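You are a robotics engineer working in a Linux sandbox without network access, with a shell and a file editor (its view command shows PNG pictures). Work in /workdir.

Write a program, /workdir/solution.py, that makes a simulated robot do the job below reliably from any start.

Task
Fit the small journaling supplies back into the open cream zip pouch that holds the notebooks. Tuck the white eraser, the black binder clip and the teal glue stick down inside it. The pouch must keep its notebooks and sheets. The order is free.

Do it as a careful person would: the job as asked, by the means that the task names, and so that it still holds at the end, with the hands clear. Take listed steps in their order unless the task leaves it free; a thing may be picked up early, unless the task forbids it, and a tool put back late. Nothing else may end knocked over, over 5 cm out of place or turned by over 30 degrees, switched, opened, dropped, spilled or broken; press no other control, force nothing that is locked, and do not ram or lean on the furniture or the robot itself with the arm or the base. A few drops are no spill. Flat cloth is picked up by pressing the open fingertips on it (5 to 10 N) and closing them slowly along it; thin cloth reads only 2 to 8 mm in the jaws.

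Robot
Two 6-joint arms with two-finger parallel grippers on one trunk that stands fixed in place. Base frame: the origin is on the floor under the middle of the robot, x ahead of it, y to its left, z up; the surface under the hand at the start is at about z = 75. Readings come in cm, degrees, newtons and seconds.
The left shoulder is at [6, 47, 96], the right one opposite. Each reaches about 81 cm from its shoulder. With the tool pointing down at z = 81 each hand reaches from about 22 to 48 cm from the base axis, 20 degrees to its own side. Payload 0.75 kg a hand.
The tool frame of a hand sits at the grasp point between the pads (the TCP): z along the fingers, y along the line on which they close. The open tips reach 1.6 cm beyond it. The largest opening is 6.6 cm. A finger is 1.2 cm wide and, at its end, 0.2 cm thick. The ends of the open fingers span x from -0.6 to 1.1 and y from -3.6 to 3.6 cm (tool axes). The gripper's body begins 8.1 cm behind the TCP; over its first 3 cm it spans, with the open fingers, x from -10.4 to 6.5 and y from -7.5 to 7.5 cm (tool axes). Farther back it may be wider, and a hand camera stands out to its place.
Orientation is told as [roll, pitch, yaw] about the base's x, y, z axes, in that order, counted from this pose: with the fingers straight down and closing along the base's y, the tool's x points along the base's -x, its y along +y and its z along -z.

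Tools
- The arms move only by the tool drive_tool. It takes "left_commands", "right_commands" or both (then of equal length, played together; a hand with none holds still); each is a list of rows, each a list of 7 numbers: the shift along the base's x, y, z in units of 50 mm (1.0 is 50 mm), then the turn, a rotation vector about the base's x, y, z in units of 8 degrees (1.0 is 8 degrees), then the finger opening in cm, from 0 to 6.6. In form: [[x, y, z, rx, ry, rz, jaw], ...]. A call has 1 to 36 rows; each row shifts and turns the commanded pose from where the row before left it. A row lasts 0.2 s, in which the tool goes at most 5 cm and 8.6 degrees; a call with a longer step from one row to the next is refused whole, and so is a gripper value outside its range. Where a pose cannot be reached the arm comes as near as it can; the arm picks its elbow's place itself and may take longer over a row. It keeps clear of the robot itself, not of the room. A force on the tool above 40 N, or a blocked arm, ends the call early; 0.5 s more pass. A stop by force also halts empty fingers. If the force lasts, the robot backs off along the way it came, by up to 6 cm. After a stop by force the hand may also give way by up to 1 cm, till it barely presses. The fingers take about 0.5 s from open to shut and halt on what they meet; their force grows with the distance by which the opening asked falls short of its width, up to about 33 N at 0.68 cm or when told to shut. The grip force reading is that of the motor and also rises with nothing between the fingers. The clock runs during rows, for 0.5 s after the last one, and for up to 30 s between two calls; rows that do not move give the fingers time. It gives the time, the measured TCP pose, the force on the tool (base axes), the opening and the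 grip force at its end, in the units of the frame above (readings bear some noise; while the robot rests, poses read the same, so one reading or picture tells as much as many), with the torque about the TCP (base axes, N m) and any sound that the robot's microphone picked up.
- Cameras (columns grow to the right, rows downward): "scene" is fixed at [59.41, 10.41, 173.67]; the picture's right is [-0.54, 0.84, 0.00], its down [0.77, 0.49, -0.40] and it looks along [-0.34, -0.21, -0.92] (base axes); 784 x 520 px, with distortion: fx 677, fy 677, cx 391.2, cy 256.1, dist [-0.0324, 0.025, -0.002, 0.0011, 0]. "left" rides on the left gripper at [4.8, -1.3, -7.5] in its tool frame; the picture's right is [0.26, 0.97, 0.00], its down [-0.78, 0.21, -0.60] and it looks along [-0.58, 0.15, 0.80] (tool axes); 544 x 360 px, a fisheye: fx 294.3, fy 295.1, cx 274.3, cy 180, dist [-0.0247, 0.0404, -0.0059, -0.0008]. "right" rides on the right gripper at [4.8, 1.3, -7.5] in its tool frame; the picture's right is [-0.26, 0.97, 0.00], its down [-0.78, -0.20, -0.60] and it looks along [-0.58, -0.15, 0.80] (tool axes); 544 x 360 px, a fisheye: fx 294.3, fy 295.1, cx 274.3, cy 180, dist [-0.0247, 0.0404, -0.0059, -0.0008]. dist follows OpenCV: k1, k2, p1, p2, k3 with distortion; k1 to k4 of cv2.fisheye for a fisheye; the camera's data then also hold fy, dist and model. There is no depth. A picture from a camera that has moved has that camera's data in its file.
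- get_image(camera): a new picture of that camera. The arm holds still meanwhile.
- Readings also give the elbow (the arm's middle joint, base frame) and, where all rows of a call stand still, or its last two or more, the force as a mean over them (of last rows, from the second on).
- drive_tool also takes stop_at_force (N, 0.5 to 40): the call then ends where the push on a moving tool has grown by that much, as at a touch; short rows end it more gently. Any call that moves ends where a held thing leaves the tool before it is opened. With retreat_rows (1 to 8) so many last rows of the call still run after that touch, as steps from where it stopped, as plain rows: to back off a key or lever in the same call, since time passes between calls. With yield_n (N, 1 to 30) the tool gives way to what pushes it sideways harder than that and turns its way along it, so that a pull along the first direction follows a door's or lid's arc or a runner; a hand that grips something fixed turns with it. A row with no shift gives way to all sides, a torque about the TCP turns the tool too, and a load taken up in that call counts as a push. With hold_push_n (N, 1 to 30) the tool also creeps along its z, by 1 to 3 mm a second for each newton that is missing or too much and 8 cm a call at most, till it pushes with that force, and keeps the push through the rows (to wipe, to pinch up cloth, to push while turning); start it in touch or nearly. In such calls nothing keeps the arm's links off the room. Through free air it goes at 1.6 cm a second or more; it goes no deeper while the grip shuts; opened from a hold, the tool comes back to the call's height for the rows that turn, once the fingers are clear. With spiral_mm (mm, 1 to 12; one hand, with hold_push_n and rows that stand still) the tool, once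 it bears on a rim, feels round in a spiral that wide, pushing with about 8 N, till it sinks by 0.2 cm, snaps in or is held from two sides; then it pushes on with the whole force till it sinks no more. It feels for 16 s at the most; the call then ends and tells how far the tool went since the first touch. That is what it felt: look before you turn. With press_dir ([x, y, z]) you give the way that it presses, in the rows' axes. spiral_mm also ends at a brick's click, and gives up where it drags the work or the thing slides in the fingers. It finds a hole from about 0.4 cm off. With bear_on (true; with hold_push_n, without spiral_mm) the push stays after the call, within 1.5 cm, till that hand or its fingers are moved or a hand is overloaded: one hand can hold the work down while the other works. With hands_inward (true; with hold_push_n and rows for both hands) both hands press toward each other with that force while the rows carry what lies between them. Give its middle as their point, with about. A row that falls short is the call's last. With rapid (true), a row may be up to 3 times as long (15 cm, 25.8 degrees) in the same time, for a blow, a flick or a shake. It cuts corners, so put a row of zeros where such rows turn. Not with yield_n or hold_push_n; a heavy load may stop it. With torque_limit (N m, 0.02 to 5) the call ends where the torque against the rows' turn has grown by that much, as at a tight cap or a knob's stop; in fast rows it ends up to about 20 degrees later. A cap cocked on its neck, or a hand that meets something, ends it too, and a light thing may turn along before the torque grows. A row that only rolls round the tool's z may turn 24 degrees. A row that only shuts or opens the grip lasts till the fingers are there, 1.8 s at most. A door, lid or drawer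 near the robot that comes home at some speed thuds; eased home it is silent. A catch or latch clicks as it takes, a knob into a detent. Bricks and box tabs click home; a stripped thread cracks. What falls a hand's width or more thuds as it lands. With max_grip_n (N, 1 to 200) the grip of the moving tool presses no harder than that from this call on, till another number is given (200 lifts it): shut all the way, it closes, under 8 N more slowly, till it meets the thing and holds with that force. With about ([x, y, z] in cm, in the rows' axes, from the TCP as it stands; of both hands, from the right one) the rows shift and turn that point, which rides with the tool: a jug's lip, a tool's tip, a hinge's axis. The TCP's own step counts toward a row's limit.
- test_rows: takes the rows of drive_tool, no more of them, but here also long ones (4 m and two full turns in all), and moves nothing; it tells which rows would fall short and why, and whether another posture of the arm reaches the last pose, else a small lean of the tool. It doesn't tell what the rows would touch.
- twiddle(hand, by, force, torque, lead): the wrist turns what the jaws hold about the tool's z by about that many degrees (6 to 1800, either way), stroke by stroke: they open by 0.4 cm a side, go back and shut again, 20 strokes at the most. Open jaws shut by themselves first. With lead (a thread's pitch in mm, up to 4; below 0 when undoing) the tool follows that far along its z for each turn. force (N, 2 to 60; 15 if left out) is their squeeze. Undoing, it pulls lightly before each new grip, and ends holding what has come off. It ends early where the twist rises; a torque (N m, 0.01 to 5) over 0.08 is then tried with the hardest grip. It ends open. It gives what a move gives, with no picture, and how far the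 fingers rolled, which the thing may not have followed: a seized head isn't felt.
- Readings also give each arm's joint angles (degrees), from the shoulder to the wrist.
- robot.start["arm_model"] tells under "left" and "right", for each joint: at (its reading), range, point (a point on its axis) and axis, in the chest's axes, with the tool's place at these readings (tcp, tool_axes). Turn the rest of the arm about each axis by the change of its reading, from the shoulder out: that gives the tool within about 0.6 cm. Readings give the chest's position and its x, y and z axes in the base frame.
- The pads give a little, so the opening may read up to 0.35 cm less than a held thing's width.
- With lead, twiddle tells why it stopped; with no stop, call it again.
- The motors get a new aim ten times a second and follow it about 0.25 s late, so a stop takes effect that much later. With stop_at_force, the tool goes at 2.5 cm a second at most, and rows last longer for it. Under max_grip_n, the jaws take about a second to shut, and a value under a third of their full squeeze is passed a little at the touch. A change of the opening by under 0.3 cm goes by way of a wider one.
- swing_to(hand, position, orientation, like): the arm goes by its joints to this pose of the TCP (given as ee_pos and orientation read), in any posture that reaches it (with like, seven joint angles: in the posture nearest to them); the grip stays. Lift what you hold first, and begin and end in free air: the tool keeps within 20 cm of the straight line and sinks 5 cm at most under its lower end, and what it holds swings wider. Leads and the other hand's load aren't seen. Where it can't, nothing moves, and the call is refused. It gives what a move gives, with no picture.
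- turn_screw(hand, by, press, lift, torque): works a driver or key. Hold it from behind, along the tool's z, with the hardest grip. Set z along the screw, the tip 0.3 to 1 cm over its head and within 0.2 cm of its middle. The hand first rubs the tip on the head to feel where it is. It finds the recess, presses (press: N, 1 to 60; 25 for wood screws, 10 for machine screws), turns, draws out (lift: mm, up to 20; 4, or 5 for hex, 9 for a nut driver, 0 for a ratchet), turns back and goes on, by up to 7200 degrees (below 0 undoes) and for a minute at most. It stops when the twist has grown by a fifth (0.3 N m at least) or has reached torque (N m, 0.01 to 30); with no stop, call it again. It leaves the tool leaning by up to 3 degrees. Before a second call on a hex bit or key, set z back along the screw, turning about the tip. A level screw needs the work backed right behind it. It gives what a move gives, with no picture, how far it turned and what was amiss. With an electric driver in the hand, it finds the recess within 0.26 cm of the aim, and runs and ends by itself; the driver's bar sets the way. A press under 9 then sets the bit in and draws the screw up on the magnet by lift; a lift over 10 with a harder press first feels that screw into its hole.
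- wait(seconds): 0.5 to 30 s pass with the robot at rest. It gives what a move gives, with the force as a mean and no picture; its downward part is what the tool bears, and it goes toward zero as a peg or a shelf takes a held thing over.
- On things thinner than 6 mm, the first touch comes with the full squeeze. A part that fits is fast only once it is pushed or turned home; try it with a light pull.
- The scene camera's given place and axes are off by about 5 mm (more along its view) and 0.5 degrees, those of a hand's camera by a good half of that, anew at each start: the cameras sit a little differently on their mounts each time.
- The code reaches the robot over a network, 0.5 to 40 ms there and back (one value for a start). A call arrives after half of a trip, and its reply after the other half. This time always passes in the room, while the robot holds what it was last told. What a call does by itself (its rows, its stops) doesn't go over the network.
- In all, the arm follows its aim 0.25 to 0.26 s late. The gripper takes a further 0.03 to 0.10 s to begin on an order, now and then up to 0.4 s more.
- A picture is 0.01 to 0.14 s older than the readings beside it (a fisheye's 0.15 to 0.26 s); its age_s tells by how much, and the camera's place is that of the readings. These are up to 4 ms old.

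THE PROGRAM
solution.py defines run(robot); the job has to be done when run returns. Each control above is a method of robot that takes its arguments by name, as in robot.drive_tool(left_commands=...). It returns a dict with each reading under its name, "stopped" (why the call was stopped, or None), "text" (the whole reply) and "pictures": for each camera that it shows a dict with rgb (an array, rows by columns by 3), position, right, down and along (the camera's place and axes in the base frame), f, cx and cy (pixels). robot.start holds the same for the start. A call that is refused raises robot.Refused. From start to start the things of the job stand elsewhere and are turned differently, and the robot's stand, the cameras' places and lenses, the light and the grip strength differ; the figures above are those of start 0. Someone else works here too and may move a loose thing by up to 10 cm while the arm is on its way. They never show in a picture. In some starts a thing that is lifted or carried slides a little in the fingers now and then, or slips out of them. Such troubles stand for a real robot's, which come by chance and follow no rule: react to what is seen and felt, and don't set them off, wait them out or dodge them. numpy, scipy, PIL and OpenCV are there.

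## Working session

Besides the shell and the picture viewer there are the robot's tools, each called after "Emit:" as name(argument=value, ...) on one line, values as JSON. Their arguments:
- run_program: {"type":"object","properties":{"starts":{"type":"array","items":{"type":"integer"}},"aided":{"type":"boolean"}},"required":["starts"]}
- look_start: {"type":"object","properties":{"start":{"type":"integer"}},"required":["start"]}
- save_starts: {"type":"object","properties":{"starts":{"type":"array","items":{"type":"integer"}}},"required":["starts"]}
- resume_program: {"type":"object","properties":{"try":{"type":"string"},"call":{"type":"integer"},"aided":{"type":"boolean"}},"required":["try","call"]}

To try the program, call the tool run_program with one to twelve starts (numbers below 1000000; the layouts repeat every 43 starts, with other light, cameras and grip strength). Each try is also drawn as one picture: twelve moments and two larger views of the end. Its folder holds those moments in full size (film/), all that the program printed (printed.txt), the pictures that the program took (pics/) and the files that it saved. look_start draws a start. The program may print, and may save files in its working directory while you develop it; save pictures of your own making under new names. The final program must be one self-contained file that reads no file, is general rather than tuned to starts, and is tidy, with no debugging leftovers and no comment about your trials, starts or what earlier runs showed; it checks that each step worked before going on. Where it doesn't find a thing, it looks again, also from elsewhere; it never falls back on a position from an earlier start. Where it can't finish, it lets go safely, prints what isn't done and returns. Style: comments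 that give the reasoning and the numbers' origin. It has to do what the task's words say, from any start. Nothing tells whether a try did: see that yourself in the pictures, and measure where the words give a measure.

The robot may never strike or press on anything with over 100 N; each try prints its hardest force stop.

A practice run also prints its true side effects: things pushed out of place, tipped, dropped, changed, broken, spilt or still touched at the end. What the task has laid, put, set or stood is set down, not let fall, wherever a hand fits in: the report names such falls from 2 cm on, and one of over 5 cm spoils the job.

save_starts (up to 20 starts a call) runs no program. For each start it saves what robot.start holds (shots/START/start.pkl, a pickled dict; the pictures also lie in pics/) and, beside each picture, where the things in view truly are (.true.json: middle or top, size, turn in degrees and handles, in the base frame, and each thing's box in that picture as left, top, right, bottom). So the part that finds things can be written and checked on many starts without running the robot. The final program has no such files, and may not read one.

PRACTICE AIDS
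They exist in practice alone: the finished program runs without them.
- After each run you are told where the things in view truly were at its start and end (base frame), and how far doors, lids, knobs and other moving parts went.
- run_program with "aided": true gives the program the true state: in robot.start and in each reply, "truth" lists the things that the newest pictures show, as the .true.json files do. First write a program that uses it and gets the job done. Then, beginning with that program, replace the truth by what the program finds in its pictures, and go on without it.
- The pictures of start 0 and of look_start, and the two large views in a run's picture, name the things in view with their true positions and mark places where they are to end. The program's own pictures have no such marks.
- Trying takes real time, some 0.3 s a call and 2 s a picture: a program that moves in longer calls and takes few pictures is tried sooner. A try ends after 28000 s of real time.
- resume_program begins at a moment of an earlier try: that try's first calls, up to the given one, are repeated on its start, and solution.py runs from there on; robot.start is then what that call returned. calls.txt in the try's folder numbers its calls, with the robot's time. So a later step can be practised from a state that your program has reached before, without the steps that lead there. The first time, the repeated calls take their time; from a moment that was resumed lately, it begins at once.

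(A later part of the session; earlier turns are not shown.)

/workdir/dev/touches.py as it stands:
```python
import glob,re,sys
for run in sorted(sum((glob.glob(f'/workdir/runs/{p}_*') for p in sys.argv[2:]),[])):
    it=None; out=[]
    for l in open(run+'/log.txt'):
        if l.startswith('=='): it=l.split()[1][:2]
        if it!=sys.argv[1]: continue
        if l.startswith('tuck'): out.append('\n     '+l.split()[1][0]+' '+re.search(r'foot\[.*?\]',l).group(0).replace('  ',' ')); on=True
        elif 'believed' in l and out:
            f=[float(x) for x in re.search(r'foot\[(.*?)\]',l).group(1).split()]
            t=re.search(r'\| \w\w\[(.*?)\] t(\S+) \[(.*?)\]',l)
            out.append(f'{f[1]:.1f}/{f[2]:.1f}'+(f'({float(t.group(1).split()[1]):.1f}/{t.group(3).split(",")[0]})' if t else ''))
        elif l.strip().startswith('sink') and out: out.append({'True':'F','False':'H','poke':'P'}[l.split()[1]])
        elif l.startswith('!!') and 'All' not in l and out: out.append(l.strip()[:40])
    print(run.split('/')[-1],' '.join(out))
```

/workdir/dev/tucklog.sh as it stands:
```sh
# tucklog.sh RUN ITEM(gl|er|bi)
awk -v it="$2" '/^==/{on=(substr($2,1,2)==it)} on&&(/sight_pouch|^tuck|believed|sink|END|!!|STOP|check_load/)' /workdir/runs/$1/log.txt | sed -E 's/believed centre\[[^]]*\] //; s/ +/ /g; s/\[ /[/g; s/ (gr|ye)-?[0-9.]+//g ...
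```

```bash
cd /workdir && sed -n 265,392p parts/50_job.py
```

```text
        entry, spot = ROUTES[load.supply]
        best_heading, swivels, slants, strictness = ((55, range(-40, 45, 10), [0], 0.1) if load.supply is GLUE
                                                     else (88, (0, -8, 8, -16), (0, 6, 12, 18), 0.4))
        inward = self.pouch.axes[:, 1] * np.sign(self.pouch.local(arm.shoulder)[0])
        choices = []
        for swivel, slant, steeper in product(swivels, slants, (0, 5)):
            heading = self.pouch.heading - arm.side * (best_heading + swivel)
            axes = (turn(inward * slant) @ turn(level(heading) * load.lean)
                    @ hand_axes(heading, np.clip(load.tilt, 42, 60) + steeper, True))
            poses = [Pose(self.pouch.place(place) - axes @ load.foot, axes)
                     for place in (HOVER + 2 * UP, at_height(entry, 1), at_height(spot, -6.5))]
            ease = min(map(arm.ease, [*poses, self.lookout(load, axes)]))
            elbow = min(arm.inverse(pose)[2] for pose in poses)
            if ease > 1 and elbow > 35:
                choices.append((min(ease - 12, 0) + min(elbow - 52, 0) / 2 - abs(swivel) * strictness - slant / 4 - steeper, axes))
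        return max(choices, key=lambda choice: choice[0], default=None)

    def lookout(self, load, axes):
        """Short of the pouch by so much that its whole mouth shows above the fingers."""
        short = level(bearing(axes[:, 2])) * (10 if load.supply is GLUE else 8)
        return Pose(self.pouch.place([-1.5, 0, CLEAR_HEIGHT - RIM]) - short - axes @ load.foot, axes)

    def plans(self, supply, pose, for_pouch, plain=False):
        """(comfort, arm, grasp), the best first."""
        found = []
        for arm, grasp in product(self.arms, grasps(supply, pose, for_pouch)):
            if plain and grasp.cost > 3:
                continue
            load = Load(supply, grasp.pose.inverse() @ pose)
            key = self.pouch, arm, supply, round(load.tilt / 3)
            if for_pouch and key not in self.hangings:
                self.hangings[key] = self.hanging(arm, load)
            hanging = self.hangings[key] if for_pouch else [0]
            if hanging and (comfort := self.comfort(arm, grasp)) is not None:
                found.append((comfort + hanging[0], arm, grasp))
        return sorted(found, key=lambda plan: -plan[0])

    def free_spots(self, near):
        """Bare table in front of the robot, where the scene picture shows no sharp edge; nearest first."""
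        disc = grid_points(np.arange(-4.5, 5, 0.3), np.arange(-4.5, 5, 0.3), [0]).reshape(32, 32, 3)
        sharpness = np.linalg.norm(self.scene.layer(1.5)[1][..., :2], axis=-1)
        spots = [at_height(near, TABLE), *grid_points(range(27, 44, 4), range(-24, 25, 6), [TABLE])]
        costs = [np.linalg.norm((spot - near)[:2]) / 4 + 150 * (sample(sharpness, self.scene.pixels(spot + disc)) > 0.6).mean()
                 * (np.linalg.norm((spot - near)[:2]) > 3) for spot in spots]
        return [spots[index] for index in np.argsort(costs) if self.clearance(spots[index] + 0.5 * UP) > 6.5]

    def plan_move(self, supply, pose):
        """A grasp, and a pose to set the thing down at from which it can be taken for the pouch.

        An eraser on edge is rolled by 40 degrees, past the 29 at which it topples onto its face."""
        rolls = (40, -40) if on_edge(supply, pose) else [0]
        moves = self.plans(supply, pose, False)
        moves = [plan for arm in self.arms for flip in (True, False)
                 for plan in [plan for plan in moves if plan[1] is arm and (plan[2].pose.axes[:, 1] @ pose.axes[:, 1] > 0) == flip][:2]]
        best = None
        for rank, spot in enumerate(self.free_spots(pose.origin)):
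            for spin, roll in product(range(0, 360, 360 if same_all_round(supply, pose) else 30), rolls):
                target = Pose(at_height(spot, pose.origin[2]), turn(UP * spin) @ pose.axes @ turn(AHEAD * roll))
                for comfort, arm, grasp in moves:
                    there = target @ pose.inverse() @ grasp.pose
                    if roll and there.place(HAND_BODY)[:, 2].min() < TABLE + 2:
                        continue
                    after = self.comfort(arm, Grasp(there, grasp.opening, 0, 4 * UP))
                    if after is not None and (plans := self.plans(supply, target, True, plain=True)):
                        merit = comfort + after + 2 * plans[0][0] - rank / 2 - max(0, WELL_IN - spot[0])
                        if not best or merit > best[0]:
                            best = merit, arm, grasp, there
            if best and rank > 8:
                break
        return best[1:] if best else None

    # ------------------------------------------------------------ handling

    def travel(self, arm, goal):
        for other in self.arms:
            if other is not arm:
                other.park()
        arrived = any(arm.swing(arm.inverse(arm.raised(goal))) for _ in range(3)) and arm.line(goal, step=2)
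        self.check_grip(arm)
        if not arrived:
            raise Trouble("the arm was stopped on its way")

    def check_grip(self, arm):
        if arm.load and arm.gap < 0.6:
            arm.load = None
            raise Trouble("it slipped out of the fingers")

    def take(self, supply, pose, arm, grasp):
        """Close in under the hand's camera, which errs just as the fingers do, and grip."""
        grip = pose.inverse() @ grasp.pose
        self.failed_grasps.append(grasp.pose)    # until the jaws hold it
        arm.jaw = grasp.opening
        self.travel(arm, grasp.pose.shifted(grasp.back))
        planned = pose.origin
        # Once it is found, little is asked: close up, the hand shades it; bare table gets under 0.1.
        for share, doubt, least in ((0.4, 1.5, 0.75 * supply.quality), (0, 0.5, 0.22), (0, 0.3, 0.22)):
            picture, doubts = arm.look(), (doubt, doubt, 1 + doubt, 1 + 4 * doubt, 6000)
            seen = refit(picture, supply.shape, pose, *doubts)
            # With the wrist 8 degrees off, a thing shows 5 cm from its place.
            if seen.quality < least or np.linalg.norm(seen.pose.origin - planned) > 6.5:
                raise Trouble("it is no longer where it was")
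            if supply is CLIP and share and grip.axes[0, 2] > 0.4:    # from behind, its handles show plainly
                if refit(picture, supply.shape, seen.pose @ CLIP_REVERSED, *doubts).quality > seen.quality - 0.05:
                    raise Trouble("it may lie the other way round")
            pose = seen.pose
            goal = (pose @ grip).shifted(share * grasp.back)
            if arm.miss(goal) > 0.3 and not arm.line(goal, step=1.0 if share else 0.4):
                raise Trouble("the fingers met something")
        if not standing(pose):    # the camera's mount may be 0.5 cm off, half the eraser's height
            arm.bob(-0.8, give=0.3)
        arm.set_jaws(0)
        held = arm.pose.inverse() @ pose
        # The jaws draw it to their middle and turn it square to the pads.
        square = np.argmax(np.abs(held.axes[1]))
        twist = np.cross(held.axes[:, square] * np.sign(held.axes[1, square]), LEFT) if supply is not GLUE else held.axes[1, 0] * np.cross(LEFT, held.axes[:, 0])
        held = Pose(held.origin * [1, 0, 1], turn(np.degrees(twist)) @ held.axes)
        width = supply.size[1 if supply is GLUE else square]
        if not width - 0.65 < arm.gap < width + 0.25:    # the pads give by up to 0.35 cm
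            raise Trouble("the grip is not sound")
        arm.load, arm.source = Load(supply, held), arm.pose
        self.failed_grasps.pop()
        self.lift(arm)

    def lift(self, arm):
        """Off the table and, if there is room, in from its edge before the hand goes any higher."""
        outline = arm.pose.place(np.vstack([HAND_BODY, finger_points(arm.gap), arm.load.corners])) + 3 * UP
        shift = 0 * AHEAD
        while (arm.pose.place(arm.load.pose.origin) + shift)[0] < WELL_IN:
```

```bash
cd /workdir && cat parts/17_things.py; cat dev/tail.py; sed -n 1,30p parts/10_geometry.py
```

```text
# ---------------------------------------------------------------- the things

def barrel(*rings):
    return [(x, radius * np.cos(angle), radius * np.sin(angle)) for x, radius in rings for angle in np.arange(20) * np.pi / 10]


# A supply's frame sits in the middle of its bounding box. x runs along it, from the end that the
# jaws take to the foot that goes into the pouch first; y runs across the jaws.
# Between the black fingers, a white thing stands out by its brightness more than by its colour,
# and the cap's lit dome stands out from its shaded side.
DOME = (-4.85, 0.5), (-4.7, 1.0), (-4.35, 1.24)
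GLUE_SHAPE = Shape([Solid(barrel(*DOME, (-1.3, 1.24)), TEAL), Solid(barrel((-1.3, 1.17), (4.85, 1.17)), GREY)])
HELD_GLUE_SHAPE = Shape([Solid(barrel(*DOME), TEAL), Solid(barrel((-4.35, 1.15), (-1.3, 1.24)), TEAL),
                         Solid(barrel((-1.3, 1.17), (4.85, 1.17)), WHITE)])
ERASER_SHAPE, HELD_ERASER_SHAPE = (Shape([Solid(grid_points([-3.1, 3.1], [-1.08, 1.08], [-0.6, 0.57]), tone)])
                                   for tone in (GREY, (GREY + 2 * PALE) / 3))
CLIP_PROFILE = [(-2.65, 0.81), (-1.15, 0.81), (-0.65, 0), (-1.15, -0.81), (-2.65, -0.81)]
CLIP_WIRE = np.array([(-0.65, 1.1, 0), (-0.15, 0.55, 0), (2.1, 0.6, -0.1), (2.58, 0.28, -0.15)])
CLIP_SHAPE = Shape([Solid([(x, y, z) for x, z in CLIP_PROFILE for y in (-1.6, 1.6)], BLACK)],
                   polyline([*CLIP_WIRE, *(CLIP_WIRE * [1, -1, 1])[::-1]], PLAIN, 0.6))
CLIP_REVERSED = Pose.upright([-3.3, 0, 0], 180)    # with the body in the same place


class Supply:
    """size: along x, y, z. rests: the ways it can stand or lie, the usual one first.
    quality: the least that its outline gets in a clear view."""

    def __init__(self, name, shape, size, rests, quality, held_shape=None):
        self.name, self.shape, self.size, self.quality = name, shape, np.array(size), quality
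        self.held_shape = held_shape or shape
        self.rests = [Pose(UP * (TABLE + self.extent(turn(spin), UP) / 2), turn(spin)) for spin in rests]
        self.corners = grid_points(*np.outer(self.size, [-0.5, 0.5]))

    def extent(self, axes, direction):
        return np.abs(direction @ axes) @ self.size

    def certain(self, seen):
        return seen.in_view > 0.85 and seen.quality > self.quality and seen.relief > 0.3

    def likely(self, seen):
        return seen.quality > 0.75 * self.quality and seen.relief > 0.12


GLUE = Supply("glue stick", GLUE_SHAPE, (9.7, 2.45, 2.45), [LEFT * 90, UP * 0], 0.4, HELD_GLUE_SHAPE)
ERASER = Supply("eraser", ERASER_SHAPE, (6.2, 2.2, 1.2), [UP * 0, AHEAD * 90, LEFT * 90], 0.48, HELD_ERASER_SHAPE)
CLIP = Supply("binder clip", CLIP_SHAPE, (5.3, 3.2, 1.65), [UP * 0], 0.28)

# The pouch's frame sits in the middle of its mouth; x runs toward the zip's slider. The rim is
# a pale band 0.55 cm wide round the lens-shaped mouth; the yellow notebook marks the middle.
RIM, BOOKS = 87.5, 85.85    # heights of the rim and of the tallest notebook
COVERS = -0.45, 0.6    # y of the yellow notebook's two covers
RIM_X = [-10.6, -9, -7, -5, -2.5, 0, 2.5, 4.5, 6, 7.3, 8.7]
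RIM_LEFT = np.transpose([RIM_X, [0.46, 0.99, 1.97, 2.54, 2.83, 2.97, 3.19, 3.26, 2.86, 1.84, 0.42], np.zeros(11)])
RIM_RIGHT = np.transpose([RIM_X, [0.3, -0.27, -1.73, -2.66, -3.31, -3.6, -3.38, -2.78, -1.94, -0.91, 0.12], np.zeros(11)])


def band(line):
    """Both borders of the rim along one side, the inner one without the ends where the sides meet."""
    across = np.cross(np.gradient(line, axis=0), UP)
    across *= 0.28 / np.linalg.norm(across, axis=1, keepdims=True)
    return polyline(line + across, PALE, 0.8) + polyline((line - across)[-2:0:-1], PALE)


def bulge(middle, side, shift):
    """The canvas gives way round this x, on one side (1 left, -1 right) or on both (0)."""
    def bend(points):
        x, y, z = points.T
        return np.outer(np.exp(-((x - middle) / 4.5) ** 2) * (z > -1) * (side * (y - 0.3) >= 0), shift)
    return bend


POUCH_SHAPE = Shape(
    lines=band(RIM_RIGHT) + band(RIM_LEFT[::-1]) + polyline(
        [(x, y, BOOKS - RIM) for x, y in ((7, 0.72), (-7.2, 0.72), (-7.2, -0.55), (7, -0.55))], YELLOW, 0.7),
    bends=[bulge(-3.5, 1, 0.5 * LEFT), bulge(-3.5, -1, 0.6 * LEFT), bulge(2.5, 1, 0.3 * LEFT), bulge(2.5, -1, 0.4 * LEFT),
           bulge(-11, 0, 0.4 * AHEAD), bulge(-11, 0, 0.3 * LEFT)])
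POUCH_REST = Pose.upright(UP * RIM, 0)


def centred_on_books(picture, pouch):
    """The pouch's pose, shifted sideways onto the yellow notebook's covers; None if they do not show.

    Between the fingers, the near rim is hard to tell from the wall below it, while the covers are
    the only thin yellow lines. The load may hide the far one, so a single line is the near one."""
    ys = np.arange(-60, 61) / 20
    strip = grid_points(np.arange(-7.5, -2, 0.1), ys, [BOOKS - RIM]).reshape(-1, len(ys), 3)
    yellow = sample(picture.layer(0.8)[0], picture.pixels(pouch.place(strip))) @ YELLOW
    ridges = cv2.morphologyEx(yellow, cv2.MORPH_TOPHAT, np.ones((1, 13)))
    lines = cv2.blur(np.clip((ridges - 0.3) / 0.6, 0, 1), (3, 1)).mean(0)    # a cover stands out by about 1
    near, far = COVERS if pouch.local(picture.camera.origin)[1] < 0 else COVERS[::-1]
    shifts = ys[20:-20]
    merits = np.interp(near + shifts, ys, lines) + 0.7 * np.interp(far + shifts, ys, lines)
    return pouch.shifted(pouch.axes[:, 1] * shifts[merits.argmax()]) if merits.max() > 0.2 else None


def pouch_blocks(pouch):
    """The body, and the narrow beak by which the rim overhangs it at the end without the slider."""
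    return [Block(pouch, [-9, -3.7, TABLE - RIM], [11.5, 3.7, 0.2]), Block(pouch, [-11.4, -1.6, -8], [-9, 1.6, 0.2])]


# ======== development logging (not part of the solution)
import builtins, pickle, time as _time
_LOG=open('log.txt','w'); _REC=[]; _S={'n':0,'truth':{},'pic':None,'job':None}
def log(*a): builtins.print(*a,file=_LOG,flush=True)
def print(*a): builtins.print(*a); log('!!',*a)
_NAMES={id(GLUE_SHAPE):'glue stick',id(HELD_GLUE_SHAPE):'glue stick',id(ERASER_SHAPE):'eraser',id(HELD_ERASER_SHAPE):'eraser',id(CLIP_SHAPE):'binder clip',id(POUCH_SHAPE):'canvas zip pouch'}
def _pp(p): return (p.origin.copy(),p.axes.copy())
def _tpouch():
    t=_S['truth'].get('canvas zip pouch')
    if t:
        k=np.array(t['corners']); P=Pose.upright(at_height(t['centre'],0),bearing(k[0]-k[1]+k[3]-k[2]))
        if 'TP' not in _S or np.linalg.norm(P.origin-_S['TP'].origin)>1.2: _S['TP']=P; log('  true pouch',P.origin.round(1),round(P.heading))
        return _S['TP']
def _where(n):
    t=_S['now'].get(n); P=_tpouch()
    return '' if not(t and P) else f"{n[:2]}{P.local(t['centre']).round(1)} t{t.get('tilt')} {t.get('foot_top_z')}"
class _Tipped(Exception): pass
class _Robot:
    def __init__(s,r): s.r=r; s.start=r.start; s.Refused=r.Refused; s.t=0
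    def drive_tool(s,**k):
        _S['n']+=1; o=s.r.drive_tool(**k); s.t=o['time_s']
        h='left' if 'left_commands' in k else 'right'; a=[a for a in _S['job'].arms if a.name==h][0]
        _REC.append(dict(kind='drive',n=_S['n'],who=[__import__('sys')._getframe(i).f_code.co_name for i in (2,3,4,5)],rows=len(k[h+'_commands']),cmd=a.commanded.origin.copy(),pos=np.array(o[h+'_ee_pos']),force=np.array(o[h+'_contact_force']),gap=o[h+'_finger_gap'],stop=o['stopped']))
        if o['stopped']: log('STOP',_S['n'],o['stopped'])
        return o
    def get_image(s,camera):
        _S['n']+=1; o=s.r.get_image(camera=camera); _S['pic']=f"{_S['n']:03d}_{camera}"
        _S['now']={t['name']:t for t in o.get('truth',[])}; _S['truth'].update(_S['now'])
        if _S['now'].get('canvas zip pouch',{}).get('centre',[0,0,99])[2]<79: _S['tipped']=_S.get('tipped',0)+1
        if _S.get('tipped',0)>1: log('!! TIPPED'); raise _Tipped
        arm=[a for a in _S['job'].arms if a.name==camera]
        _REC.append(dict(kind='pic',pic=_S['pic'],truth=_S['now'],gap=arm[0].gap if arm else None,tool=_pp(arm[0].pose) if arm else None,load=(arm[0].load.supply.name,_pp(arm[0].load.pose)) if arm and arm[0].load else None,pouch=_pp(_S['job'].pouch) if _S['job'].pouch else None)); return o
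_pinit=Picture.__init__
def _pi(s,*a): _pinit(s,*a); s.name=_S['pic']
Picture.__init__=_pi
_search,_fit=search,fit; _depth=[0]
def search(picture,shape,rest,count,*a):
    _depth[0]+=1; r=_search(picture,shape,rest,count,*a); _depth[0]-=1; n=_NAMES[id(shape)]; t=_S['now'].get(n)
    _REC.append(dict(kind='search',pic=picture.name,name=n,rest=_pp(rest),found=[(_pp(x.pose),x.quality,x.in_view) for x in r]))
    return r
def fit(picture,shape,guess,shifts,turns,effort=3000):
    r=_fit(picture,shape,guess,shifts,turns,effort)
    if not _depth[0]:
        n=_NAMES[id(shape)]; who=__import__('sys')._getframe(1).f_code.co_name; who=__import__('sys')._getframe(2).f_code.co_name if who=='refit' else who
        _REC.append(dict(kind='fit',who=who,pic=picture.name,name=n,guess=_pp(guess),shifts=shifts,turns=turns,effort=effort,pose=_pp(r.pose),q=r.quality,v=r.in_view))
        if who!='<genexpr>': log(f'  {picture.name} {who} {n[:2]} q{r.quality:.2f} r{r.relief:.2f} v{r.in_view:.2f} d{guess.local(r.pose.origin).round(1)} w{(turn_between(guess.axes,r.pose.axes)@guess.axes).round()}')
    return r
def _wrap(cls,name,before=None,after=None):
    f=getattr(cls,name)
    def g(s,*a,**k):
        if before: before(s,*a,**k)
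        r=f(s,*a,**k)
        if after: after(r,s,*a,**k)
        return r
    setattr(cls,name,g)
def _cand(r,s,picture,supply,*a):
    t=_S['now'].get(supply.name)
    log(f'  {picture.name} cand {supply.name[:2]}',' '.join(f"{x.quality:.2f}/{x.relief:.2f}@{x.pose.origin[:2].round().astype(int)}"+('*' if t and np.linalg.norm((x.pose.origin-t['centre'])[:2])<4 else '') for x in r[:3]), f"true {t['centre']} {t['yaw']}" if t and supply is _S.get('sup') else '')
_wrap(Job,'candidates',after=_cand)
_wrap(Job,'locate',before=lambda s,sup,**k:(_S.update(sup=sup),log(f'{"  confirm" if k else "=="} {sup.name} t={s.robot.t}')),after=lambda r,s,sup,**k:r and log('  located',r.origin.round(1),round(r.heading)))
_wrap(Job,'take',before=lambda s,sup,p,a,g:log(f'take {a.name} hd{bearing(g.pose.axes[:,2]):.0f} tilt{np.degrees(np.arccos(-g.pose.axes[2,2])):.0f} open{g.opening:.1f} cost{g.cost:.1f} comfort{s.comfort(a,g):.0f} q{a.inverse(g.pose).round()}'),
      after=lambda r,s,sup,p,a,g:log(f'  taken gap {a.gap} foot{a.load.foot.round(1)} tilt{a.load.tilt:.0f}'))
_wrap(Job,'set_down',before=lambda s,a,g:log('set_down',g.origin.round()))
_wrap(Job,'plan_move',before=lambda *a:_S.update(c=_time.process_time()),after=lambda r,*a:log('  plan_move',bool(r),round(_time.process_time()-_S['c'],1),'s'))
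def _sp(r,s,a):
    _S['P']=r[1]; log(f'tuck {a.name} q{a.q.round()} tilt{a.load.tilt:.0f} foot{a.load.foot.round(1)}'); _S['in']=a; _state(a,False)
def _state(a,look=True):
    if not a.load or not _S['truth'] and not _S.get('P'): return
    if look and _S['truth']: a.look()
    L=a.load; P=_S['P']; T=a.pose@L.pose
    log(f"   believed centre{(P.local(T.origin)+RIM*UP).round(1)} foot{(P.local(a.pose.place(L.foot))+RIM*UP).round(1)} | {_where(L.supply.name)} "+(' '.join(f"{m[:2]}{_tpouch().local(_S['now'][m]['centre'])[1]:.1f}" for m in ('kraft card','grey notebook','yellow notebook') if m in _S['now']) if _tpouch() else ''))
_wrap(Job,'sight_pouch',after=_sp)
_wrap(Arm,'bob',after=lambda r,a,*x,**k:(log('   sink',r) if k.get('give') else log('   hop'),_S.get('in') is a and _state(a)))
_wrap(Arm,'creep',after=lambda r,a,*x,**k:_S.get('in') is a and _state(a))
_wrap(Arm,'line',after=lambda r,a,*x,**k:k.get('give') and (log('   sink',r),_S.get('in') is a and _state(a)))
def _done(r,s,a):
    _S['in']=None
    if _S['truth']: a.look(); log('  END',' | '.join(filter(None,map(_where,('glue stick','eraser','binder clip')))),_S['truth']['canvas zip pouch']['centre'])
_wrap(Job,'tuck',after=_done)
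_wrap(Job,'check_load',after=lambda r,s,a,p:log(f'  {p.name} check_load foot{a.load.foot.round(1)} tilt{a.load.tilt:.0f} lean{a.load.lean:.0f}'))
_wrap(Job,'poke',before=lambda s,a:log('   sink poke'))
_wrap(Job,'sinks',after=lambda r,s,a:log('   gone',r,a.gap))
_wrap(Job,'recover',before=lambda s:_S.update({'in':None}))
_wrap(Job,'__init__',after=lambda r,s,robot:_S.update(job=s))
_run=run
def run(robot):
    _S['now']={}
    try: _run(_Robot(robot))
    except _Tipped: print('pouch tipped')
    finally: pickle.dump(_REC,open('rec.pkl','wb')); log('cpu',round(_time.process_time()))
_wrap(Job,'clip_on_books',after=lambda r,s:log('  on books',r))
def _st(a):
    if _S['truth']: a.look(); log('   stroke',_where('binder clip'))
_wrap(Job,'stroke',before=lambda s,a,p:(log('  STROKE'),_S.update(stroke=a)),after=lambda r,s,a,p:_S.update(stroke=None))
_wrap(Arm,'creep',after=lambda r,a,*x,**k:_S.get('stroke') and _st(a))
_wrap(Arm,'bob',after=lambda r,a,*x,**k:_S.get('stroke') and _st(a))
"""Tuck the glue stick, the eraser and the binder clip into the open zip pouch.

Things are found by fitting their outlines to the pictures: roughly with the scene camera, then
closely with a hand's camera. Each is taken by one end, turned to hang foot down, led through the
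pouch's mouth and let down into a gap beside the notebooks. The arms are soft and their readings
are some degrees off, so the last centimetres go by the hand's own camera and by touch."""
from contextlib import suppress
from copy import copy
from itertools import chain, product

import cv2
import numpy as np
from scipy.linalg import block_diag
from scipy.spatial import ConvexHull
from scipy.spatial.transform import Rotation

# ---------------------------------------------------------------- geometry (cm, degrees)

AHEAD, LEFT, UP = np.eye(3)
FINGERS_DOWN = np.diag([-1.0, 1.0, -1.0])    # the tool's axes at orientation [0, 0, 0]
TABLE = 75.0


def turn(vector):
    """Rotation matrix of a rotation vector in degrees."""
    return cv2.Rodrigues(np.radians(np.asarray(vector, float)))[0]


def turn_between(old, new):
    return Rotation.from_matrix(new @ old.T).as_rotvec(degrees=True)
```

```bash
cd /workdir && python dev/touches.py bi 037; python dev/touches.py er 037; sh dev/tucklog.sh 037_start168 bi | tail -40
```

```text
037_start140 
     r foot[-3.1 0.1 3.4] 0.2/88.6(0.4/88.1) 0.3/88.2(0.6/87.7) H 0.0/85.6(0.3/85.1) -0.1/86.0(0.2/85.5) -2.9/86.0(-0.8/85.5) H -3.2/85.2(-1.0/84.7) -3.3/85.5(-1.1/85.0) -3.3/85.6(-1.1/85.1) -3.1/86.0(-1.0/85.5) H -3.3/85.1(-1.1/84.7) -3.4/85.3(-1.3/84.8) -3.4/85.8(-1.2/85.3) -3.8/85.7(-1.7/85.2) H -4.0/84.8(-1.8/84.4) -4.1/85.2(-1.9/84.8) -3.9/85.6(-1.7/85.1) H -4.3/84.7(-2.1/84.2) -4.2/85.0(-0.7/84.6) -4.3/85.2(-0.8/84.7) F -4.7/83.8(-1.1/83.3) F -4.2/82.6(0.6/82.1) P -3.8/85.1(-7.2/75.4) F !! TIPPED !! pouch tipped
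037_start148 
     l foot[-3.2 -0.1 3.9] -2.0/88.7(-2.3/88.3) -0.1/88.1(-0.3/87.6) H 0.2/86.1(-0.1/85.6) 0.3/86.4(0.1/86.0) -2.8/86.4(-3.1/85.9) F -2.8/84.8(-3.1/84.4) F -2.4/83.0(-2.7/82.5) P -2.3/85.2(-3.3/76.2) F -2.1/82.8(-3.3/76.2)
037_start168 
     r foot[-3.8 0.  4.1] 0.2/88.0(-0.1/87.3) 0.4/88.2(0.1/87.6) H 0.0/86.2(-0.2/85.6) -0.0/86.3(-0.3/85.7) 0.0/86.6(-0.2/86.0) -3.0/86.6(-3.2/86.0) F -3.3/85.0(-3.5/84.5) F -2.5/82.8(-2.7/82.3) P -2.5/84.8(-3.1/82.3) F -2.6/82.5(-3.5/81.9)
037_start169 
     r foot[-3.  0.5 3.8] 1.3/88.8(1.5/87.5) 0.4/88.3(0.6/86.8) H 0.2/86.9(0.4/85.5) 0.1/86.9(0.3/85.5) 0.2/87.2(0.4/85.8) -3.2/87.1(-2.9/85.7) F -3.4/86.0(-3.1/84.7) F -2.9/84.0(-2.6/82.6) P -2.7/86.5(-3.5/81.5) F -2.7/84.1(-3.7/81.4)
037_start170 
     l foot[-3.3 -0.2 3.9] -0.6/89.5(-0.5/89.3) -0.2/88.2(-0.1/88.0) H -0.1/86.0(-0.0/85.7) 0.1/86.7(0.1/86.4) -2.9/86.4(-2.9/86.2) F -2.8/84.9(-2.7/84.7) F -2.3/82.4(-2.2/82.2) P -2.5/85.1(-2.4/81.5) F -2.2/82.3(-2.3/81.1)
037_start171 
     r foot[-3.2 -0.5 4.3] 0.3/89.1(-0.1/90.0) 0.3/88.1(0.0/89.0) H -0.1/84.8(-0.2/85.9) -0.2/85.3(-0.3/86.3) -2.6/85.1(-2.9/86.0) H -2.7/84.3(-3.1/85.2) -2.9/84.7(-3.2/85.7) -3.1/84.7(-3.5/85.7) F -3.2/83.3(-3.6/84.2) F -2.6/81.5(-3.0/82.4) P -2.3/83.6(-3.2/74.6) F -2.5/81.4(-3.2/74.4)
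037_start172 
     r foot[-3. -0.  4.5] -0.0/88.8(-0.4/89.0) 0.5/88.1(0.0/88.3) H 0.2/85.6(-0.2/85.8) -0.1/85.9(-0.4/86.1) 0.0/86.2(-0.3/86.4) -2.9/85.8(-3.4/85.7) F -3.1/84.7(-3.7/84.6) F -2.5/82.1(-3.0/81.9) P -2.2/84.3(-3.2/74.7) F -2.2/81.9(-3.2/74.7)
037_start173 
     r foot[-3.2 -0.2 3.7] 0.4/89.0(0.5/88.2) 0.3/88.1(0.5/87.4) H 0.1/86.3(0.4/85.5) -0.0/86.9(0.2/86.1) -3.1/86.6(-2.9/85.7) F -3.4/85.0(-3.2/84.1) F -2.5/83.5(-2.3/82.7) P -2.3/85.8(-3.3/74.8) F -2.4/83.4(-3.3/74.8)
037_start175 
     r foot[-3.1 -0.2 4.5] 0.9/88.6(0.6/89.5) 0.4/88.1(0.2/89.0) H 0.0/85.0(-0.1/85.8) -0.0/85.4(-0.3/86.2) -2.7/85.2(-3.1/86.0) F -2.9/83.9(-3.2/84.7) F -2.4/81.5(-2.8/82.3) P -2.1/83.6(-3.1/79.2) F -2.4/81.1(-3.1/78.4)
037_start176 
     r foot[-3.3 0.3 4.1] 0.8/88.6(0.6/88.8) 0.3/88.2(0.3/88.3) H 0.0/85.6(-0.0/85.8) -0.1/85.9(-0.1/86.0) -0.1/86.2(-0.1/86.3) -2.9/86.0(-3.0/86.2) F -3.2/84.4(-3.3/84.6) F -2.4/82.1(-2.5/82.4) P -2.2/84.2(-3.5/80.9) F -2.3/82.1(-3.5/80.9)
037_start177 
     r foot[-3.8 0.  3.8] 1.4/88.3(1.2/88.0) 0.2/88.1(0.2/87.8) H 0.1/85.8(0.1/85.6) -0.0/85.9(-0.0/85.8) -0.0/86.2(-0.0/86.1) -2.9/86.1(-3.0/85.8) F -3.0/85.0(-3.1/84.6) F -2.5/82.4(-2.7/81.4) P -2.5/84.3(-3.1/81.0) F -2.5/82.3(-3.2/80.4)
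037_start178 
     r foot[-3.4 -0.1 3.7] 0.1/89.1(0.4/88.8) 0.3/88.1(0.5/87.8) H -0.1/86.2(0.2/85.8) -0.3/86.4(0.1/86.0) -0.2/86.6(0.0/86.2) -3.0/86.4(-2.7/86.1) F -3.3/85.0(-3.0/84.7) F -2.6/82.9(-2.3/82.6) P -2.3/84.9(-3.4/76.8) F -2.5/82.6(-3.4/76.8)
037_start140 
     r foot[-3.8 0.  4.7] 0.7/87.8(0.5/87.5) 0.4/88.1(0.5/87.7) H 0.1/86.2(0.2/85.9) -0.0/86.4(0.1/86.0) 0.2/87.1(0.2/86.7) -3.4/86.4(-3.3/86.0) F -3.6/85.1(-3.4/84.7) F -3.3/82.0(-3.1/81.7)
037_start148 
     r foot[-4.3 0.1 4.3] 1.0/87.5(0.6/87.4) 0.3/88.2(0.0/88.1) H 0.1/85.8(-0.2/85.9) 0.0/86.1(-0.1/86.2) -3.1/86.0(-3.5/86.0) F -3.4/84.3(-3.6/84.3) F -3.1/81.9(-3.3/81.8)
037_start168 
     r foot[-4.2 0.  3.7] 0.6/87.8(1.1/86.8) 0.4/88.1(0.8/86.9) H 0.2/87.1(0.5/85.9) 0.1/87.5(0.4/86.2) -3.7/87.5(-3.2/86.3) F -3.9/85.9(-3.5/84.8) F -3.5/83.0(-3.0/81.9)
037_start169 
     r foot[-4.1 0.3 4.2] 1.5/87.9(1.9/87.5) 0.5/88.2(0.5/87.6) H 0.3/86.4(0.3/85.9) 0.0/86.5(0.1/85.9) 0.1/86.9(0.2/86.3) -3.4/86.6(-3.2/86.1) F -3.5/85.5(-3.4/84.9) F -3.3/82.2(-3.1/81.6)
037_start170 
     l foot[-3.5 -0.1 4.1] -0.1/89.3(-0.5/89.2) -0.2/88.2(-0.5/88.1) H -0.2/85.9(-0.5/85.8) 0.0/86.5(-0.3/86.4) -3.3/85.9(-3.6/85.9) F -3.3/84.6(-3.7/84.6) F -3.0/81.9(-3.4/81.9)
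037_start171 
     r foot[-4. -0.2 3.7] -0.6/89.3(-0.4/89.1) 0.4/88.1(0.8/88.0) H 0.2/85.9(0.6/85.8) -0.2/86.1(0.3/86.1) -0.0/86.7(0.4/86.7) -3.3/86.1(-2.9/86.0) F -3.4/84.7(-3.1/84.6) F -3.1/81.8(-2.7/81.7)
037_start172 
     r foot[-3.7 -0.1 4.3] -0.2/89.0(-0.3/88.7) 0.4/88.3(0.4/87.8) H 0.3/86.4(0.2/85.9) 0.0/86.4(0.1/85.9) 0.1/86.7(0.1/86.1) -3.4/86.4(-3.5/85.9) F -3.6/85.2(-3.6/84.7) F -3.0/82.1(-3.1/81.6)
037_start173 
     r foot[-3.8 -0.4 3.7] 1.4/88.7(1.6/88.4) 0.4/88.2(0.7/87.9) H 0.0/86.1(0.5/85.9) 0.1/86.5(0.4/86.3) -3.4/86.3(-3.1/85.9) F -3.6/84.7(-3.4/84.3) F -3.1/82.5(-2.8/82.1)
037_start175 
     r foot[-3.6 -0.2 4.9] 0.8/88.5(0.9/88.7) 0.3/88.2(0.7/88.4) H -0.0/85.7(0.4/85.9) -0.1/86.2(0.3/86.4) -3.2/86.0(-2.9/86.2) F -3.6/84.0(-3.4/84.1) F -3.0/81.4(-2.7/81.5)
037_start176 
     r foot[-3.4 0.3 4.4] 0.2/89.0(0.4/89.1) 0.5/88.2(0.9/88.3) H 0.1/85.7(0.5/85.9) 0.1/86.2(0.5/86.3) -3.3/85.9(-2.8/86.0) F -3.4/84.3(-3.0/84.5) F -3.0/81.9(-2.5/82.1)
037_start177 
     r foot[-3.1 -0.1 5. ] 1.5/88.0(1.6/87.4) 0.3/88.3(0.3/87.3) H 0.1/86.9(0.1/85.9) -0.0/86.9(0.0/85.9) 0.1/87.5(0.0/86.5) -3.5/87.0(-3.6/85.8) F -3.7/85.8(-3.8/84.6) F -3.4/82.7(-3.5/81.5) P -3.2/85.1(-3.1/75.5) F -3.1/82.8(-3.1/75.4)
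037_start178 
     r foot[-3.5 -0.2 4.1] 1.5/89.2(2.0/88.1) 0.4/88.0(1.0/86.7) H 0.1/87.1(0.7/85.9) 0.0/87.5(0.6/86.2) -3.6/87.3(-3.1/86.0) F -3.9/85.7(-3.3/84.5) F -3.3/83.5(-2.6/82.3)
hit>hit>FREE> 348_right sight_pouch ca q0.60 r0.00 v0.79 d[0.5 -0.5 0.5] w[1. -2. 0.]
 350_right sight_pouch ca q0.61 r0.00 v0.98 d[-0.8 -0.7 0.3] w[0. -2. -1.]
 352_right check_load foot[-3.8 0. 4.1] tilt50 lean0
tuck right q[38. 41. 66. 43. 26. 104.] tilt50 foot[-3.8 0. 4.1]
 foot[-4.5 0.2 88. ] | bi[-4.9 -0.1 90.4] t83 [87.3, 93.5] kr-2.5
 foot[-0.9 0.4 88.2] | bi[-1.3 0.1 90.6] t82 [87.6, 93.7] kr-2.5
hit> foot[-1. 0. 86.2] | bi[-1.4 -0.2 88.7] t81 [85.6, 91.7] kr-2.6
 foot[-1. -0. 86.3] | bi[-1.4 -0.3 88.8] t81 [85.7, 91.8] kr-2.5
 foot[-1. 0. 86.6] | bi[-1.4 -0.2 89. ] t81 [86.0, 92.1] kr-2.5
 foot[-1.3 -3. 86.6] | bi[-1.9 -3.2 89. ] t83 [86.0, 92.1] kr-2.6
FREE> foot[-1.4 -3.3 85. ] | bi[-2. -3.5 87.6] t82 [84.5, 90.6] kr-2.8
FREE> foot[-1.2 -2.5 82.8] | bi[-1.8 -2.7 85.3] t83 [82.3, 88.4] kr-2.6
hit> foot[-1.2 -2.5 84.8] | bi[-1.6 -3.1 85.5] t68 [82.3, 88.6] kr-2.9
FREE> foot[-1.5 -2.6 82.5] | bi[-1.5 -3.5 84.9] t64 [81.9, 88.0] kr-2.9
 END gl[-8. -0.2 81. ] t1 [76.2, 85.9] | er[3.1 -3.1 78.5] t85 [75.3, 81.7] | bi[-1.6 -3.6 84.9] t62 [81.9, 87.8] [62.3, -0.7, 80.6]
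!! All three are in the pouch.
```

```bash
cd /workdir && cat dev/lean.py; cat dev/touches.py; python dev/lean.py 037 | head -40; for r in 033 034 035 036 037; do grep -H "END" runs/${r}_*/log.txt | grep "bi\[" | sed 's/.*runs\///; s/log.txt.*bi/ bi/' ; done
```

```text
exec(open('/workdir/dev/lib.py').read())
for name in sorted(p.split('/')[-1] for a in sys.argv[1:] for p in glob.glob(f'/workdir/runs/{a}*')):
    try: run=Run(name)
    except Exception as e: print(name,e); continue
    ks=[k for k in run.pics if run.pics[k]['pouch'] is not None]
    if not ks: continue
    P0=Pose(*run.pics[ks[0]]['pouch']); out=[]; last=None; ld=None
    for k in ks:
        r=run.pics[k]
        if r['load'] and r['load'][0]!=ld: ld=r['load'][0]; out.append(ld[:2])
        l=P0.local(r['pouch'][0]); h=wrap(Pose(*r['pouch']).heading-P0.heading)
        s=f'({l[0]:.1f},{l[1]:.1f},{h:.0f})'
        if last is None or np.linalg.norm(l-last)>0.35: out.append(s); last=l
    print(name,' '.join(out))
import glob,re,sys
for run in sorted(sum((glob.glob(f'/workdir/runs/{p}_*') for p in sys.argv[2:]),[])):
    it=None; out=[]
    for l in open(run+'/log.txt'):
        if l.startswith('=='): it=l.split()[1][:2]
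        if it!=sys.argv[1]: continue
        if l.startswith('tuck'): out.append('\n     '+l.split()[1][0]+' '+re.search(r'foot\[.*?\]',l).group(0).replace('  ',' ')); on=True
        elif 'believed' in l and out:
            f=[float(x) for x in re.search(r'foot\[(.*?)\]',l).group(1).split()]
            t=re.search(r'\| \w\w\[(.*?)\] t(\S+) \[(.*?)\]',l)
            out.append(f'{f[1]:.1f}/{f[2]:.1f}'+(f'({float(t.group(1).split()[1]):.1f}/{t.group(3).split(",")[0]})' if t else ''))
        elif l.strip().startswith('sink') and out: out.append({'True':'F','False':'H','poke':'P'}[l.split()[1]])
        elif l.startswith('!!') and 'All' not in l and out: out.append(l.strip()[:40])
    print(run.split('/')[-1],' '.join(out))
037_start140 (0.0,0.0,0) gl (1.0,-0.4,3) er (0.2,-0.5,3) bi
037_start148 (0.0,0.0,0) gl er (0.0,-0.5,1) bi
037_start168 (0.0,0.0,0) gl (0.9,-0.1,-0) er (0.1,-0.3,0) bi
037_start169 (0.0,0.0,0) gl (-0.6,-0.9,-0) (0.2,-0.3,-1) er (-0.3,-0.4,1) bi
037_start170 (0.0,0.0,0) gl (0.9,-0.2,1) er (0.6,-0.6,1) bi
037_start171 (0.0,0.0,0) gl er (-0.3,-0.3,1) bi
037_start172 (0.0,0.0,0) gl (0.5,-0.1,-0) er bi (0.4,-0.8,4)
037_start173 (0.0,0.0,0) gl (0.0,-0.4,0) er bi
037_start175 (0.0,0.0,0) gl er (-0.4,-0.3,-1) bi
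037_start176 (0.0,0.0,0) gl er bi (-0.4,-0.5,4)
037_start177 (0.0,0.0,0) gl er (-0.2,-0.6,2) bi
037_start178 (0.0,0.0,0) gl er bi
034_start151/ bi[-30.4   9.3  75.8] t0 [75.0, 76.7] [57.5, -5.9, 80.6]
034_start151/ bi[-2.4 -1.9 84.2] t101 [81.0, 87.3] [57.4, -5.6, 80.6]
036_start161/ bi[-33.2 -22.2  75.8] t0 [75.0, 76.7] [67.0, -5.5, 80.7]
036_start161/ bi[-33.2 -22.2  75.8] t0 [75.0, 76.7] [66.9, -5.8, 80.6]
036_start162/ bi[-36.   -6.   75.8] t0 [75.0, 76.7] [67.2, -15.6, 80.7]
036_start162/ bi[-36.   -6.   75.8] t0 [75.0, 76.7] [67.1, -15.8, 80.6]
036_start162/ bi[-4.2 -3.1 80.5] t88 [77.8, 83.3] [67.1, -15.8, 80.6]
036_start163/ bi[-30.8 -15.7  75.8] t0 [75.0, 76.7] [57.2, -5.4, 80.6]
036_start163/ bi[-30.8 -15.7  75.8] t0 [75.0, 76.7] [57.2, -5.6, 80.6]
036_start163/ bi[-3.1 -3.3 81. ] t82 [77.8, 84.1] [57.2, -5.7, 80.6]
036_start164/ bi[-25.5 -14.9  75.8] t0 [75.0, 76.7] [58.4, 36.4, 80.6]
036_start164/ bi[-25.5 -14.9  75.8] t0 [75.0, 76.7] [58.5, 36.3, 80.6]
036_start164/ bi[-1.8 -2.7 78.3] t83 [75.5, 81.2] [58.5, 36.2, 80.6]
036_start165/ bi[-33.1 -13.5  75.8] t0 [75.0, 76.7] [62.1, 4.5, 80.7]
036_start165/ bi[-33.1 -13.5  75.8] t0 [75.0, 76.7] [62.0, 4.5, 80.7]
036_start165/ bi[-2.4 -2.7 81.4] t85 [78.7, 84.1] [61.9, 4.3, 80.6]
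036_start166/ bi[-21.3 -20.9  75.8] t0 [75.0, 76.7] [62.1, -5.5, 80.6]
036_start166/ bi[-21.3 -20.9  75.8] t0 [75.0, 76.7] [62.1, -5.6, 80.6]
036_start166/ bi[-1.2 -3.3 83.5] t78 [80.7, 86.3] [62.0, -5.8, 80.6]
036_start167/ bi[-35.4  -8.4  75.8] t0 [75.0, 76.7] [67.3, -5.5, 80.7]
036_start167/ bi[-35.4  -8.4  75.8] t0 [75.0, 76.7] [67.2, -5.7, 80.6]
036_start167/ bi[-1.6 -3.  79.9] t90 [76.8, 83.0] [67.1, -5.9, 80.6]
036_start174/ bi[-30.1 -16.6  75.8] t0 [75.0, 76.7] [62.2, -0.5, 80.7]
036_start174/ bi[-30.1 -16.6  75.8] t0 [75.0, 76.7] [62.2, -0.7, 80.7]
036_start174/ bi[-2.5 -3.3 77.8] t85 [75.0, 80.5] [62.1, -0.8, 80.6]
036_start190/ bi[-23.2 -17.9  75.8] t0 [75.0, 76.7] [62.3, -0.7, 80.7]
036_start190/ bi[-23.2 -17.9  75.8] t0 [75.0, 76.7] [62.2, -0.9, 80.6]
036_start190/ bi[-2.4 -3.4 78.3] t90 [75.5, 81.1] [62.2, -1.2, 80.6]
036_start194/ bi[-30.6   6.7  75.8] t0 [75.0, 76.7] [57.1, -5.6, 80.6]
036_start194/ bi[-30.1  14.1  75.8] t0 [75.0, 76.7] [54.5, -14.4, 78.2]
037_start140/ bi[-39.3   2.3  75.8] t0 [75.0, 76.7] [62.4, -0.7, 80.7]
037_start140/ bi[-39.3   2.3  75.8] t0 [75.0, 76.7] [62.3, -0.9, 80.6]
037_start148/ bi[-36.8  -8.5  75.8] t0 [75.0, 76.7] [62.1, 4.4, 80.7]
037_start148/ bi[-36.8  -8.5  75.8] t0 [75.0, 76.7] [62.1, 4.1, 80.6]
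037_start148/ bi[-2.1 -3.3 79.2] t82 [76.2, 82.3] [62.0, 4.1, 80.6]
037_start168/ bi[-15.8  -9.3  75.8] t0 [75.0, 76.7] [62.3, -0.5, 80.7]
037_start168/ bi[-15.8  -9.3  75.8] t0 [75.0, 76.7] [62.3, -0.7, 80.6]
037_start168/ bi[-1.6 -3.6 84.9] t62 [81.9, 87.8] [62.3, -0.7, 80.6]
037_start169/ bi[-30.  -24.1  75.8] t0 [75.0, 76.7] [66.9, -5.5, 80.6]
037_start169/ bi[-30.  -24.1  75.8] t0 [75.0, 76.7] [66.9, -5.8, 80.6]
037_start169/ bi[-5.1 -3.1 77.8] t90 [74.9, 80.7] [66.9, -5.8, 80.6]
037_start170/ bi[-18.7 -44.8  75.8] t0 [75.0, 76.7] [41.4, 47.5, 80.6]
037_start170/ bi[-18.7 -44.8  75.8] t0 [75.0, 76.7] [41.4, 47.4, 80.6]
037_start170/ bi[-0.3 -2.4 83.7] t75 [80.9, 86.5] [41.5, 47.3, 80.6]
037_start171/ bi[-35.3 -11.   75.8] t0 [75.0, 76.7] [57.2, -5.5, 80.6]
037_start171/ bi[-35.3 -11.   75.8] t0 [75.0, 76.7] [57.2, -5.7, 80.6]
037_start171/ bi[-3.2 -3.2 77.3] t89 [74.4, 80.2] [57.2, -5.8, 80.6]
037_start172/ bi[-20.7   1.1  75.8] t0 [75.0, 76.7] [57.7, -15.6, 80.6]
037_start172/ bi[-20.7   1.1  75.8] t0 [75.0, 76.7] [57.7, -15.8, 80.6]
037_start172/ bi[-1.2 -3.2 77.8] t89 [74.7, 80.9] [57.7, -16.0, 80.6]
037_start173/ bi[-26.6 -10.9  75.8] t0 [75.0, 76.7] [67.2, -5.5, 80.6]
037_start173/ bi[-26.6 -10.9  75.8] t0 [75.0, 76.7] [67.2, -5.8, 80.6]
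037_start173/ bi[-2.5 -3.3 77.9] t84 [74.8, 80.9] [67.2, -5.8, 80.6]
037_start175/ bi[-17.  -39.2  75.8] t0 [75.0, 76.7] [57.0, -5.5, 80.6]
037_start175/ bi[-17.  -39.2  75.8] t0 [75.0, 76.7] [57.0, -5.7, 80.6]
037_start175/ bi[-1.5 -3.1 80.9] t89 [77.9, 83.8] [56.9, -5.8, 80.5]
037_start176/ bi[-15.7   5.   75.8] t0 [75.0, 76.7] [57.2, -5.6, 80.7]
037_start176/ bi[-15.7   5.   75.8] t0 [75.0, 76.7] [57.1, -5.7, 80.6]
037_start176/ bi[-1.6 -3.3 77.9] t84 [74.9, 80.9] [57.1, -5.8, 80.6]
037_start177/ bi[-40.1 -15.8  75.8] t0 [75.0, 76.7] [66.9, -15.6, 80.7]
037_start177/ bi[-40.1 -15.8  75.8] t0 [75.0, 76.7] [66.9, -15.8, 80.6]
037_start177/ bi[-3.8 -3.2 80.2] t89 [77.1, 83.3] [66.8, -15.9, 80.6]
037_start178/ bi[-13.9  -9.8  75.8] t0 [75.0, 76.7] [57.2, -5.5, 80.7]
037_start178/ bi[-13.9  -9.8  75.8] t0 [75.0, 76.7] [57.1, -5.7, 80.6]
037_start178/ bi[-1.7 -3.4 78.3] t84 [75.3, 81.4] [57.1, -5.7, 80.6]grep: runs/035_*/log.txt: No such file or directory
```

```bash
cd /workdir && python dev/touches.py bi 036 | cut -c1-420; ls runs/037_start168 runs | head -150 | tr '\n' ' '
```

```text
036_start161 
     r foot[-2.6 -0.2 3.9] 1.6/88.7(-0.1/88.6) -0.2/88.3(-1.9/88.2) H -0.6/85.1(-2.2/85.1) -0.9/85.1(-2.5/85.1) -0.9/85.3(-2.4/85.3) -0.8/85.6(-2.3/85.6) -2.6/85.4(-4.4/85.2) F -2.8/84.2(-4.5/84.0) F -2.3/82.2(-4.1/82.0) P -1.9/84.5(-3.1/74.3) H -2.3/82.6(-3.1/74.3)
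036_start162 
     r foot[-3.3 0.2 4.2] 0.1/88.8(-1.5/88.7) -0.3/88.1(-2.0/88.1) H -0.7/85.1(-2.2/85.1) -0.7/85.4(-2.2/85.4) -0.7/85.8(-2.2/85.8) -2.6/85.6(-4.3/85.6) F -2.7/83.6(-4.3/83.6) F -2.1/81.7(-3.9/81.6) P -2.0/83.9(-3.2/78.2) F -2.1/81.5(-3.3/77.9)
036_start163 
     r foot[-3.1 0.2 3.6] 0.5/89.3(0.9/89.2) -0.3/88.1(0.1/88.0) H -0.6/85.8(-0.2/85.7) -0.8/86.2(-0.4/86.1) -3.0/86.0(-2.6/86.0) H -3.1/85.3(-2.7/85.2) -3.2/85.4(-2.8/85.3) -3.2/85.8(-2.9/85.7) -3.2/85.9(-2.8/85.8) F -3.3/84.4(-2.9/84.4) F -2.9/83.0(-2.4/82.9) P -2.7/84.9(-3.3/77.8) F -2.8/82.9(-3.3/77.8)
036_start164 
     l foot[-3.1 -0.5 4. ] -0.2/88.9(-0.2/88.8) -0.2/88.2(-0.2/88.1) H 0.0/85.7(0.0/85.6) 0.1/86.5(0.1/86.4) -2.8/85.8(-2.8/85.8) F -2.9/84.6(-2.8/84.6) F -2.4/82.4(-2.4/82.3) P -2.5/84.6(-2.7/81.4) F -2.1/81.7(-2.7/75.6)
036_start165 
     l foot[-3.1 0.  4.2] 0.2/89.0(0.6/88.7) -0.3/88.1(0.2/87.9) H -0.0/85.8(0.4/85.6) 0.1/85.9(0.4/85.7) 0.1/86.4(0.4/86.2) -2.6/86.0(-2.2/85.7) F -2.6/84.8(-2.2/84.5) F -2.4/82.8(-2.0/82.5) P -2.2/84.6(-2.6/78.9) H -2.1/82.7(-2.7/78.7)
036_start166 
     r foot[-3.2 0.1 4.2] 0.2/88.6(-0.8/89.1) -0.3/88.2(-1.2/88.8) H -0.7/84.8(-1.6/85.3) -0.9/85.1(-1.7/85.5) -0.9/85.1(-1.7/85.6) -2.4/85.1(-3.4/85.5) F -2.7/84.0(-3.6/84.5) F -2.1/81.4(-3.0/81.8) P -2.1/83.2(-3.1/81.4) H -2.3/81.3(-3.4/80.7)
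036_start167 
     r foot[-3.1 -0.2 4. ] 0.8/88.5(-0.3/88.4) -0.2/88.2(-1.3/88.0) H -0.7/85.2(-1.6/85.1) -0.8/85.7(-1.8/85.5) -2.6/85.5(-3.7/85.3) F -2.7/84.0(-3.8/83.9) F -2.4/81.9(-3.4/81.8) P -2.2/84.4(-3.0/76.8) F -2.3/82.0(-3.0/76.8)
036_start174 
     r foot[-3.6 -0.2 3.5] -0.4/88.5(-1.2/88.3) -0.3/88.3(-1.1/88.1) H -0.8/85.2(-1.4/85.1) -0.9/86.0(-1.6/85.9) -2.7/85.6(-3.4/85.4) F -3.0/83.9(-3.7/83.7) F -2.1/82.4(-2.9/82.2) P -1.9/84.8(-3.3/75.0) F -2.0/82.5(-3.4/75.0)
036_start190 
     r foot[-2.7 0.1 4.1] 0.1/88.3(-1.4/87.9) -0.3/88.2(-1.6/87.8) H -0.7/85.5(-1.9/85.1) -0.9/85.6(-2.1/85.3) -0.9/85.7(-2.1/85.4) -0.8/86.3(-2.0/86.0) -2.7/85.8(-3.9/85.5) F -2.9/84.5(-4.1/84.2) F -2.3/82.6(-3.5/82.3) P -2.1/85.3(-3.4/81.0) F -2.2/82.7(-3.6/79.4)
036_start194 
runs: 004_start20 005_start35 006_start35 007_start35 008_start2 008_start45 009_start35 010_start0 011_start35 012_start22 012_start31 012_start42 012_start7 013_start12 013_start25 013_start3 013_start7 013_start9 014_start14 014_start25 014_start3 014_start7 014_start9 015_start14 015_start22 015_start28 015_start3 016_start14 016_start28 016_start3 016_start31 016_start35 017_start14 017_start28 017_start31 017_start42 017_start57 018_start35 018_start9 019_start0 019_start3 020_start0 020_start26 020_start5 020_start9 021_start1 021_start10 021_start11 021_start13 021_start4 021_start5 021_start6 021_start8 022_start1 022_start15 022_start17 022_start18 022_start19 022_start4 022_start5 022_start8 023_start15 024_start15 024_start18 024_start4 025_start16 025_start20 025_start21 025_start23 025_start24 025_start27 025_start29 025_start41 026_start21 026_start25 026_start29 026_start30 026_start32 026_start33 026_start36 026_start38 027_start34 027_start37 027_start39 027_start40 027_start44 027_start48 027_start69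 027_start71 028_start100 028_start103 028_start109 028_start115 028_start121 028_start127 028_start128 028_start87 028_start88 028_start90 028_start94 028_start98 029_start127 030_start87 031_start87 032_start87 033_start129 033_start131 033_start132 033_start136 033_start138 033_start140 033_start142 033_start147 033_start148 033_start151 033_start158 033_start160 034_start151 036_start161 036_start162 036_start163 036_start164 036_start165 036_start166 036_start167 036_start174 036_start190 036_start194 037_start140 037_start148 037_start168 037_start169 037_start170 037_start171 037_start172 037_start173 037_start175 037_start176 037_start177 037_start178  runs/037_start168: calls.txt film film.png log.txt pics printed.txt rec.pkl 
```

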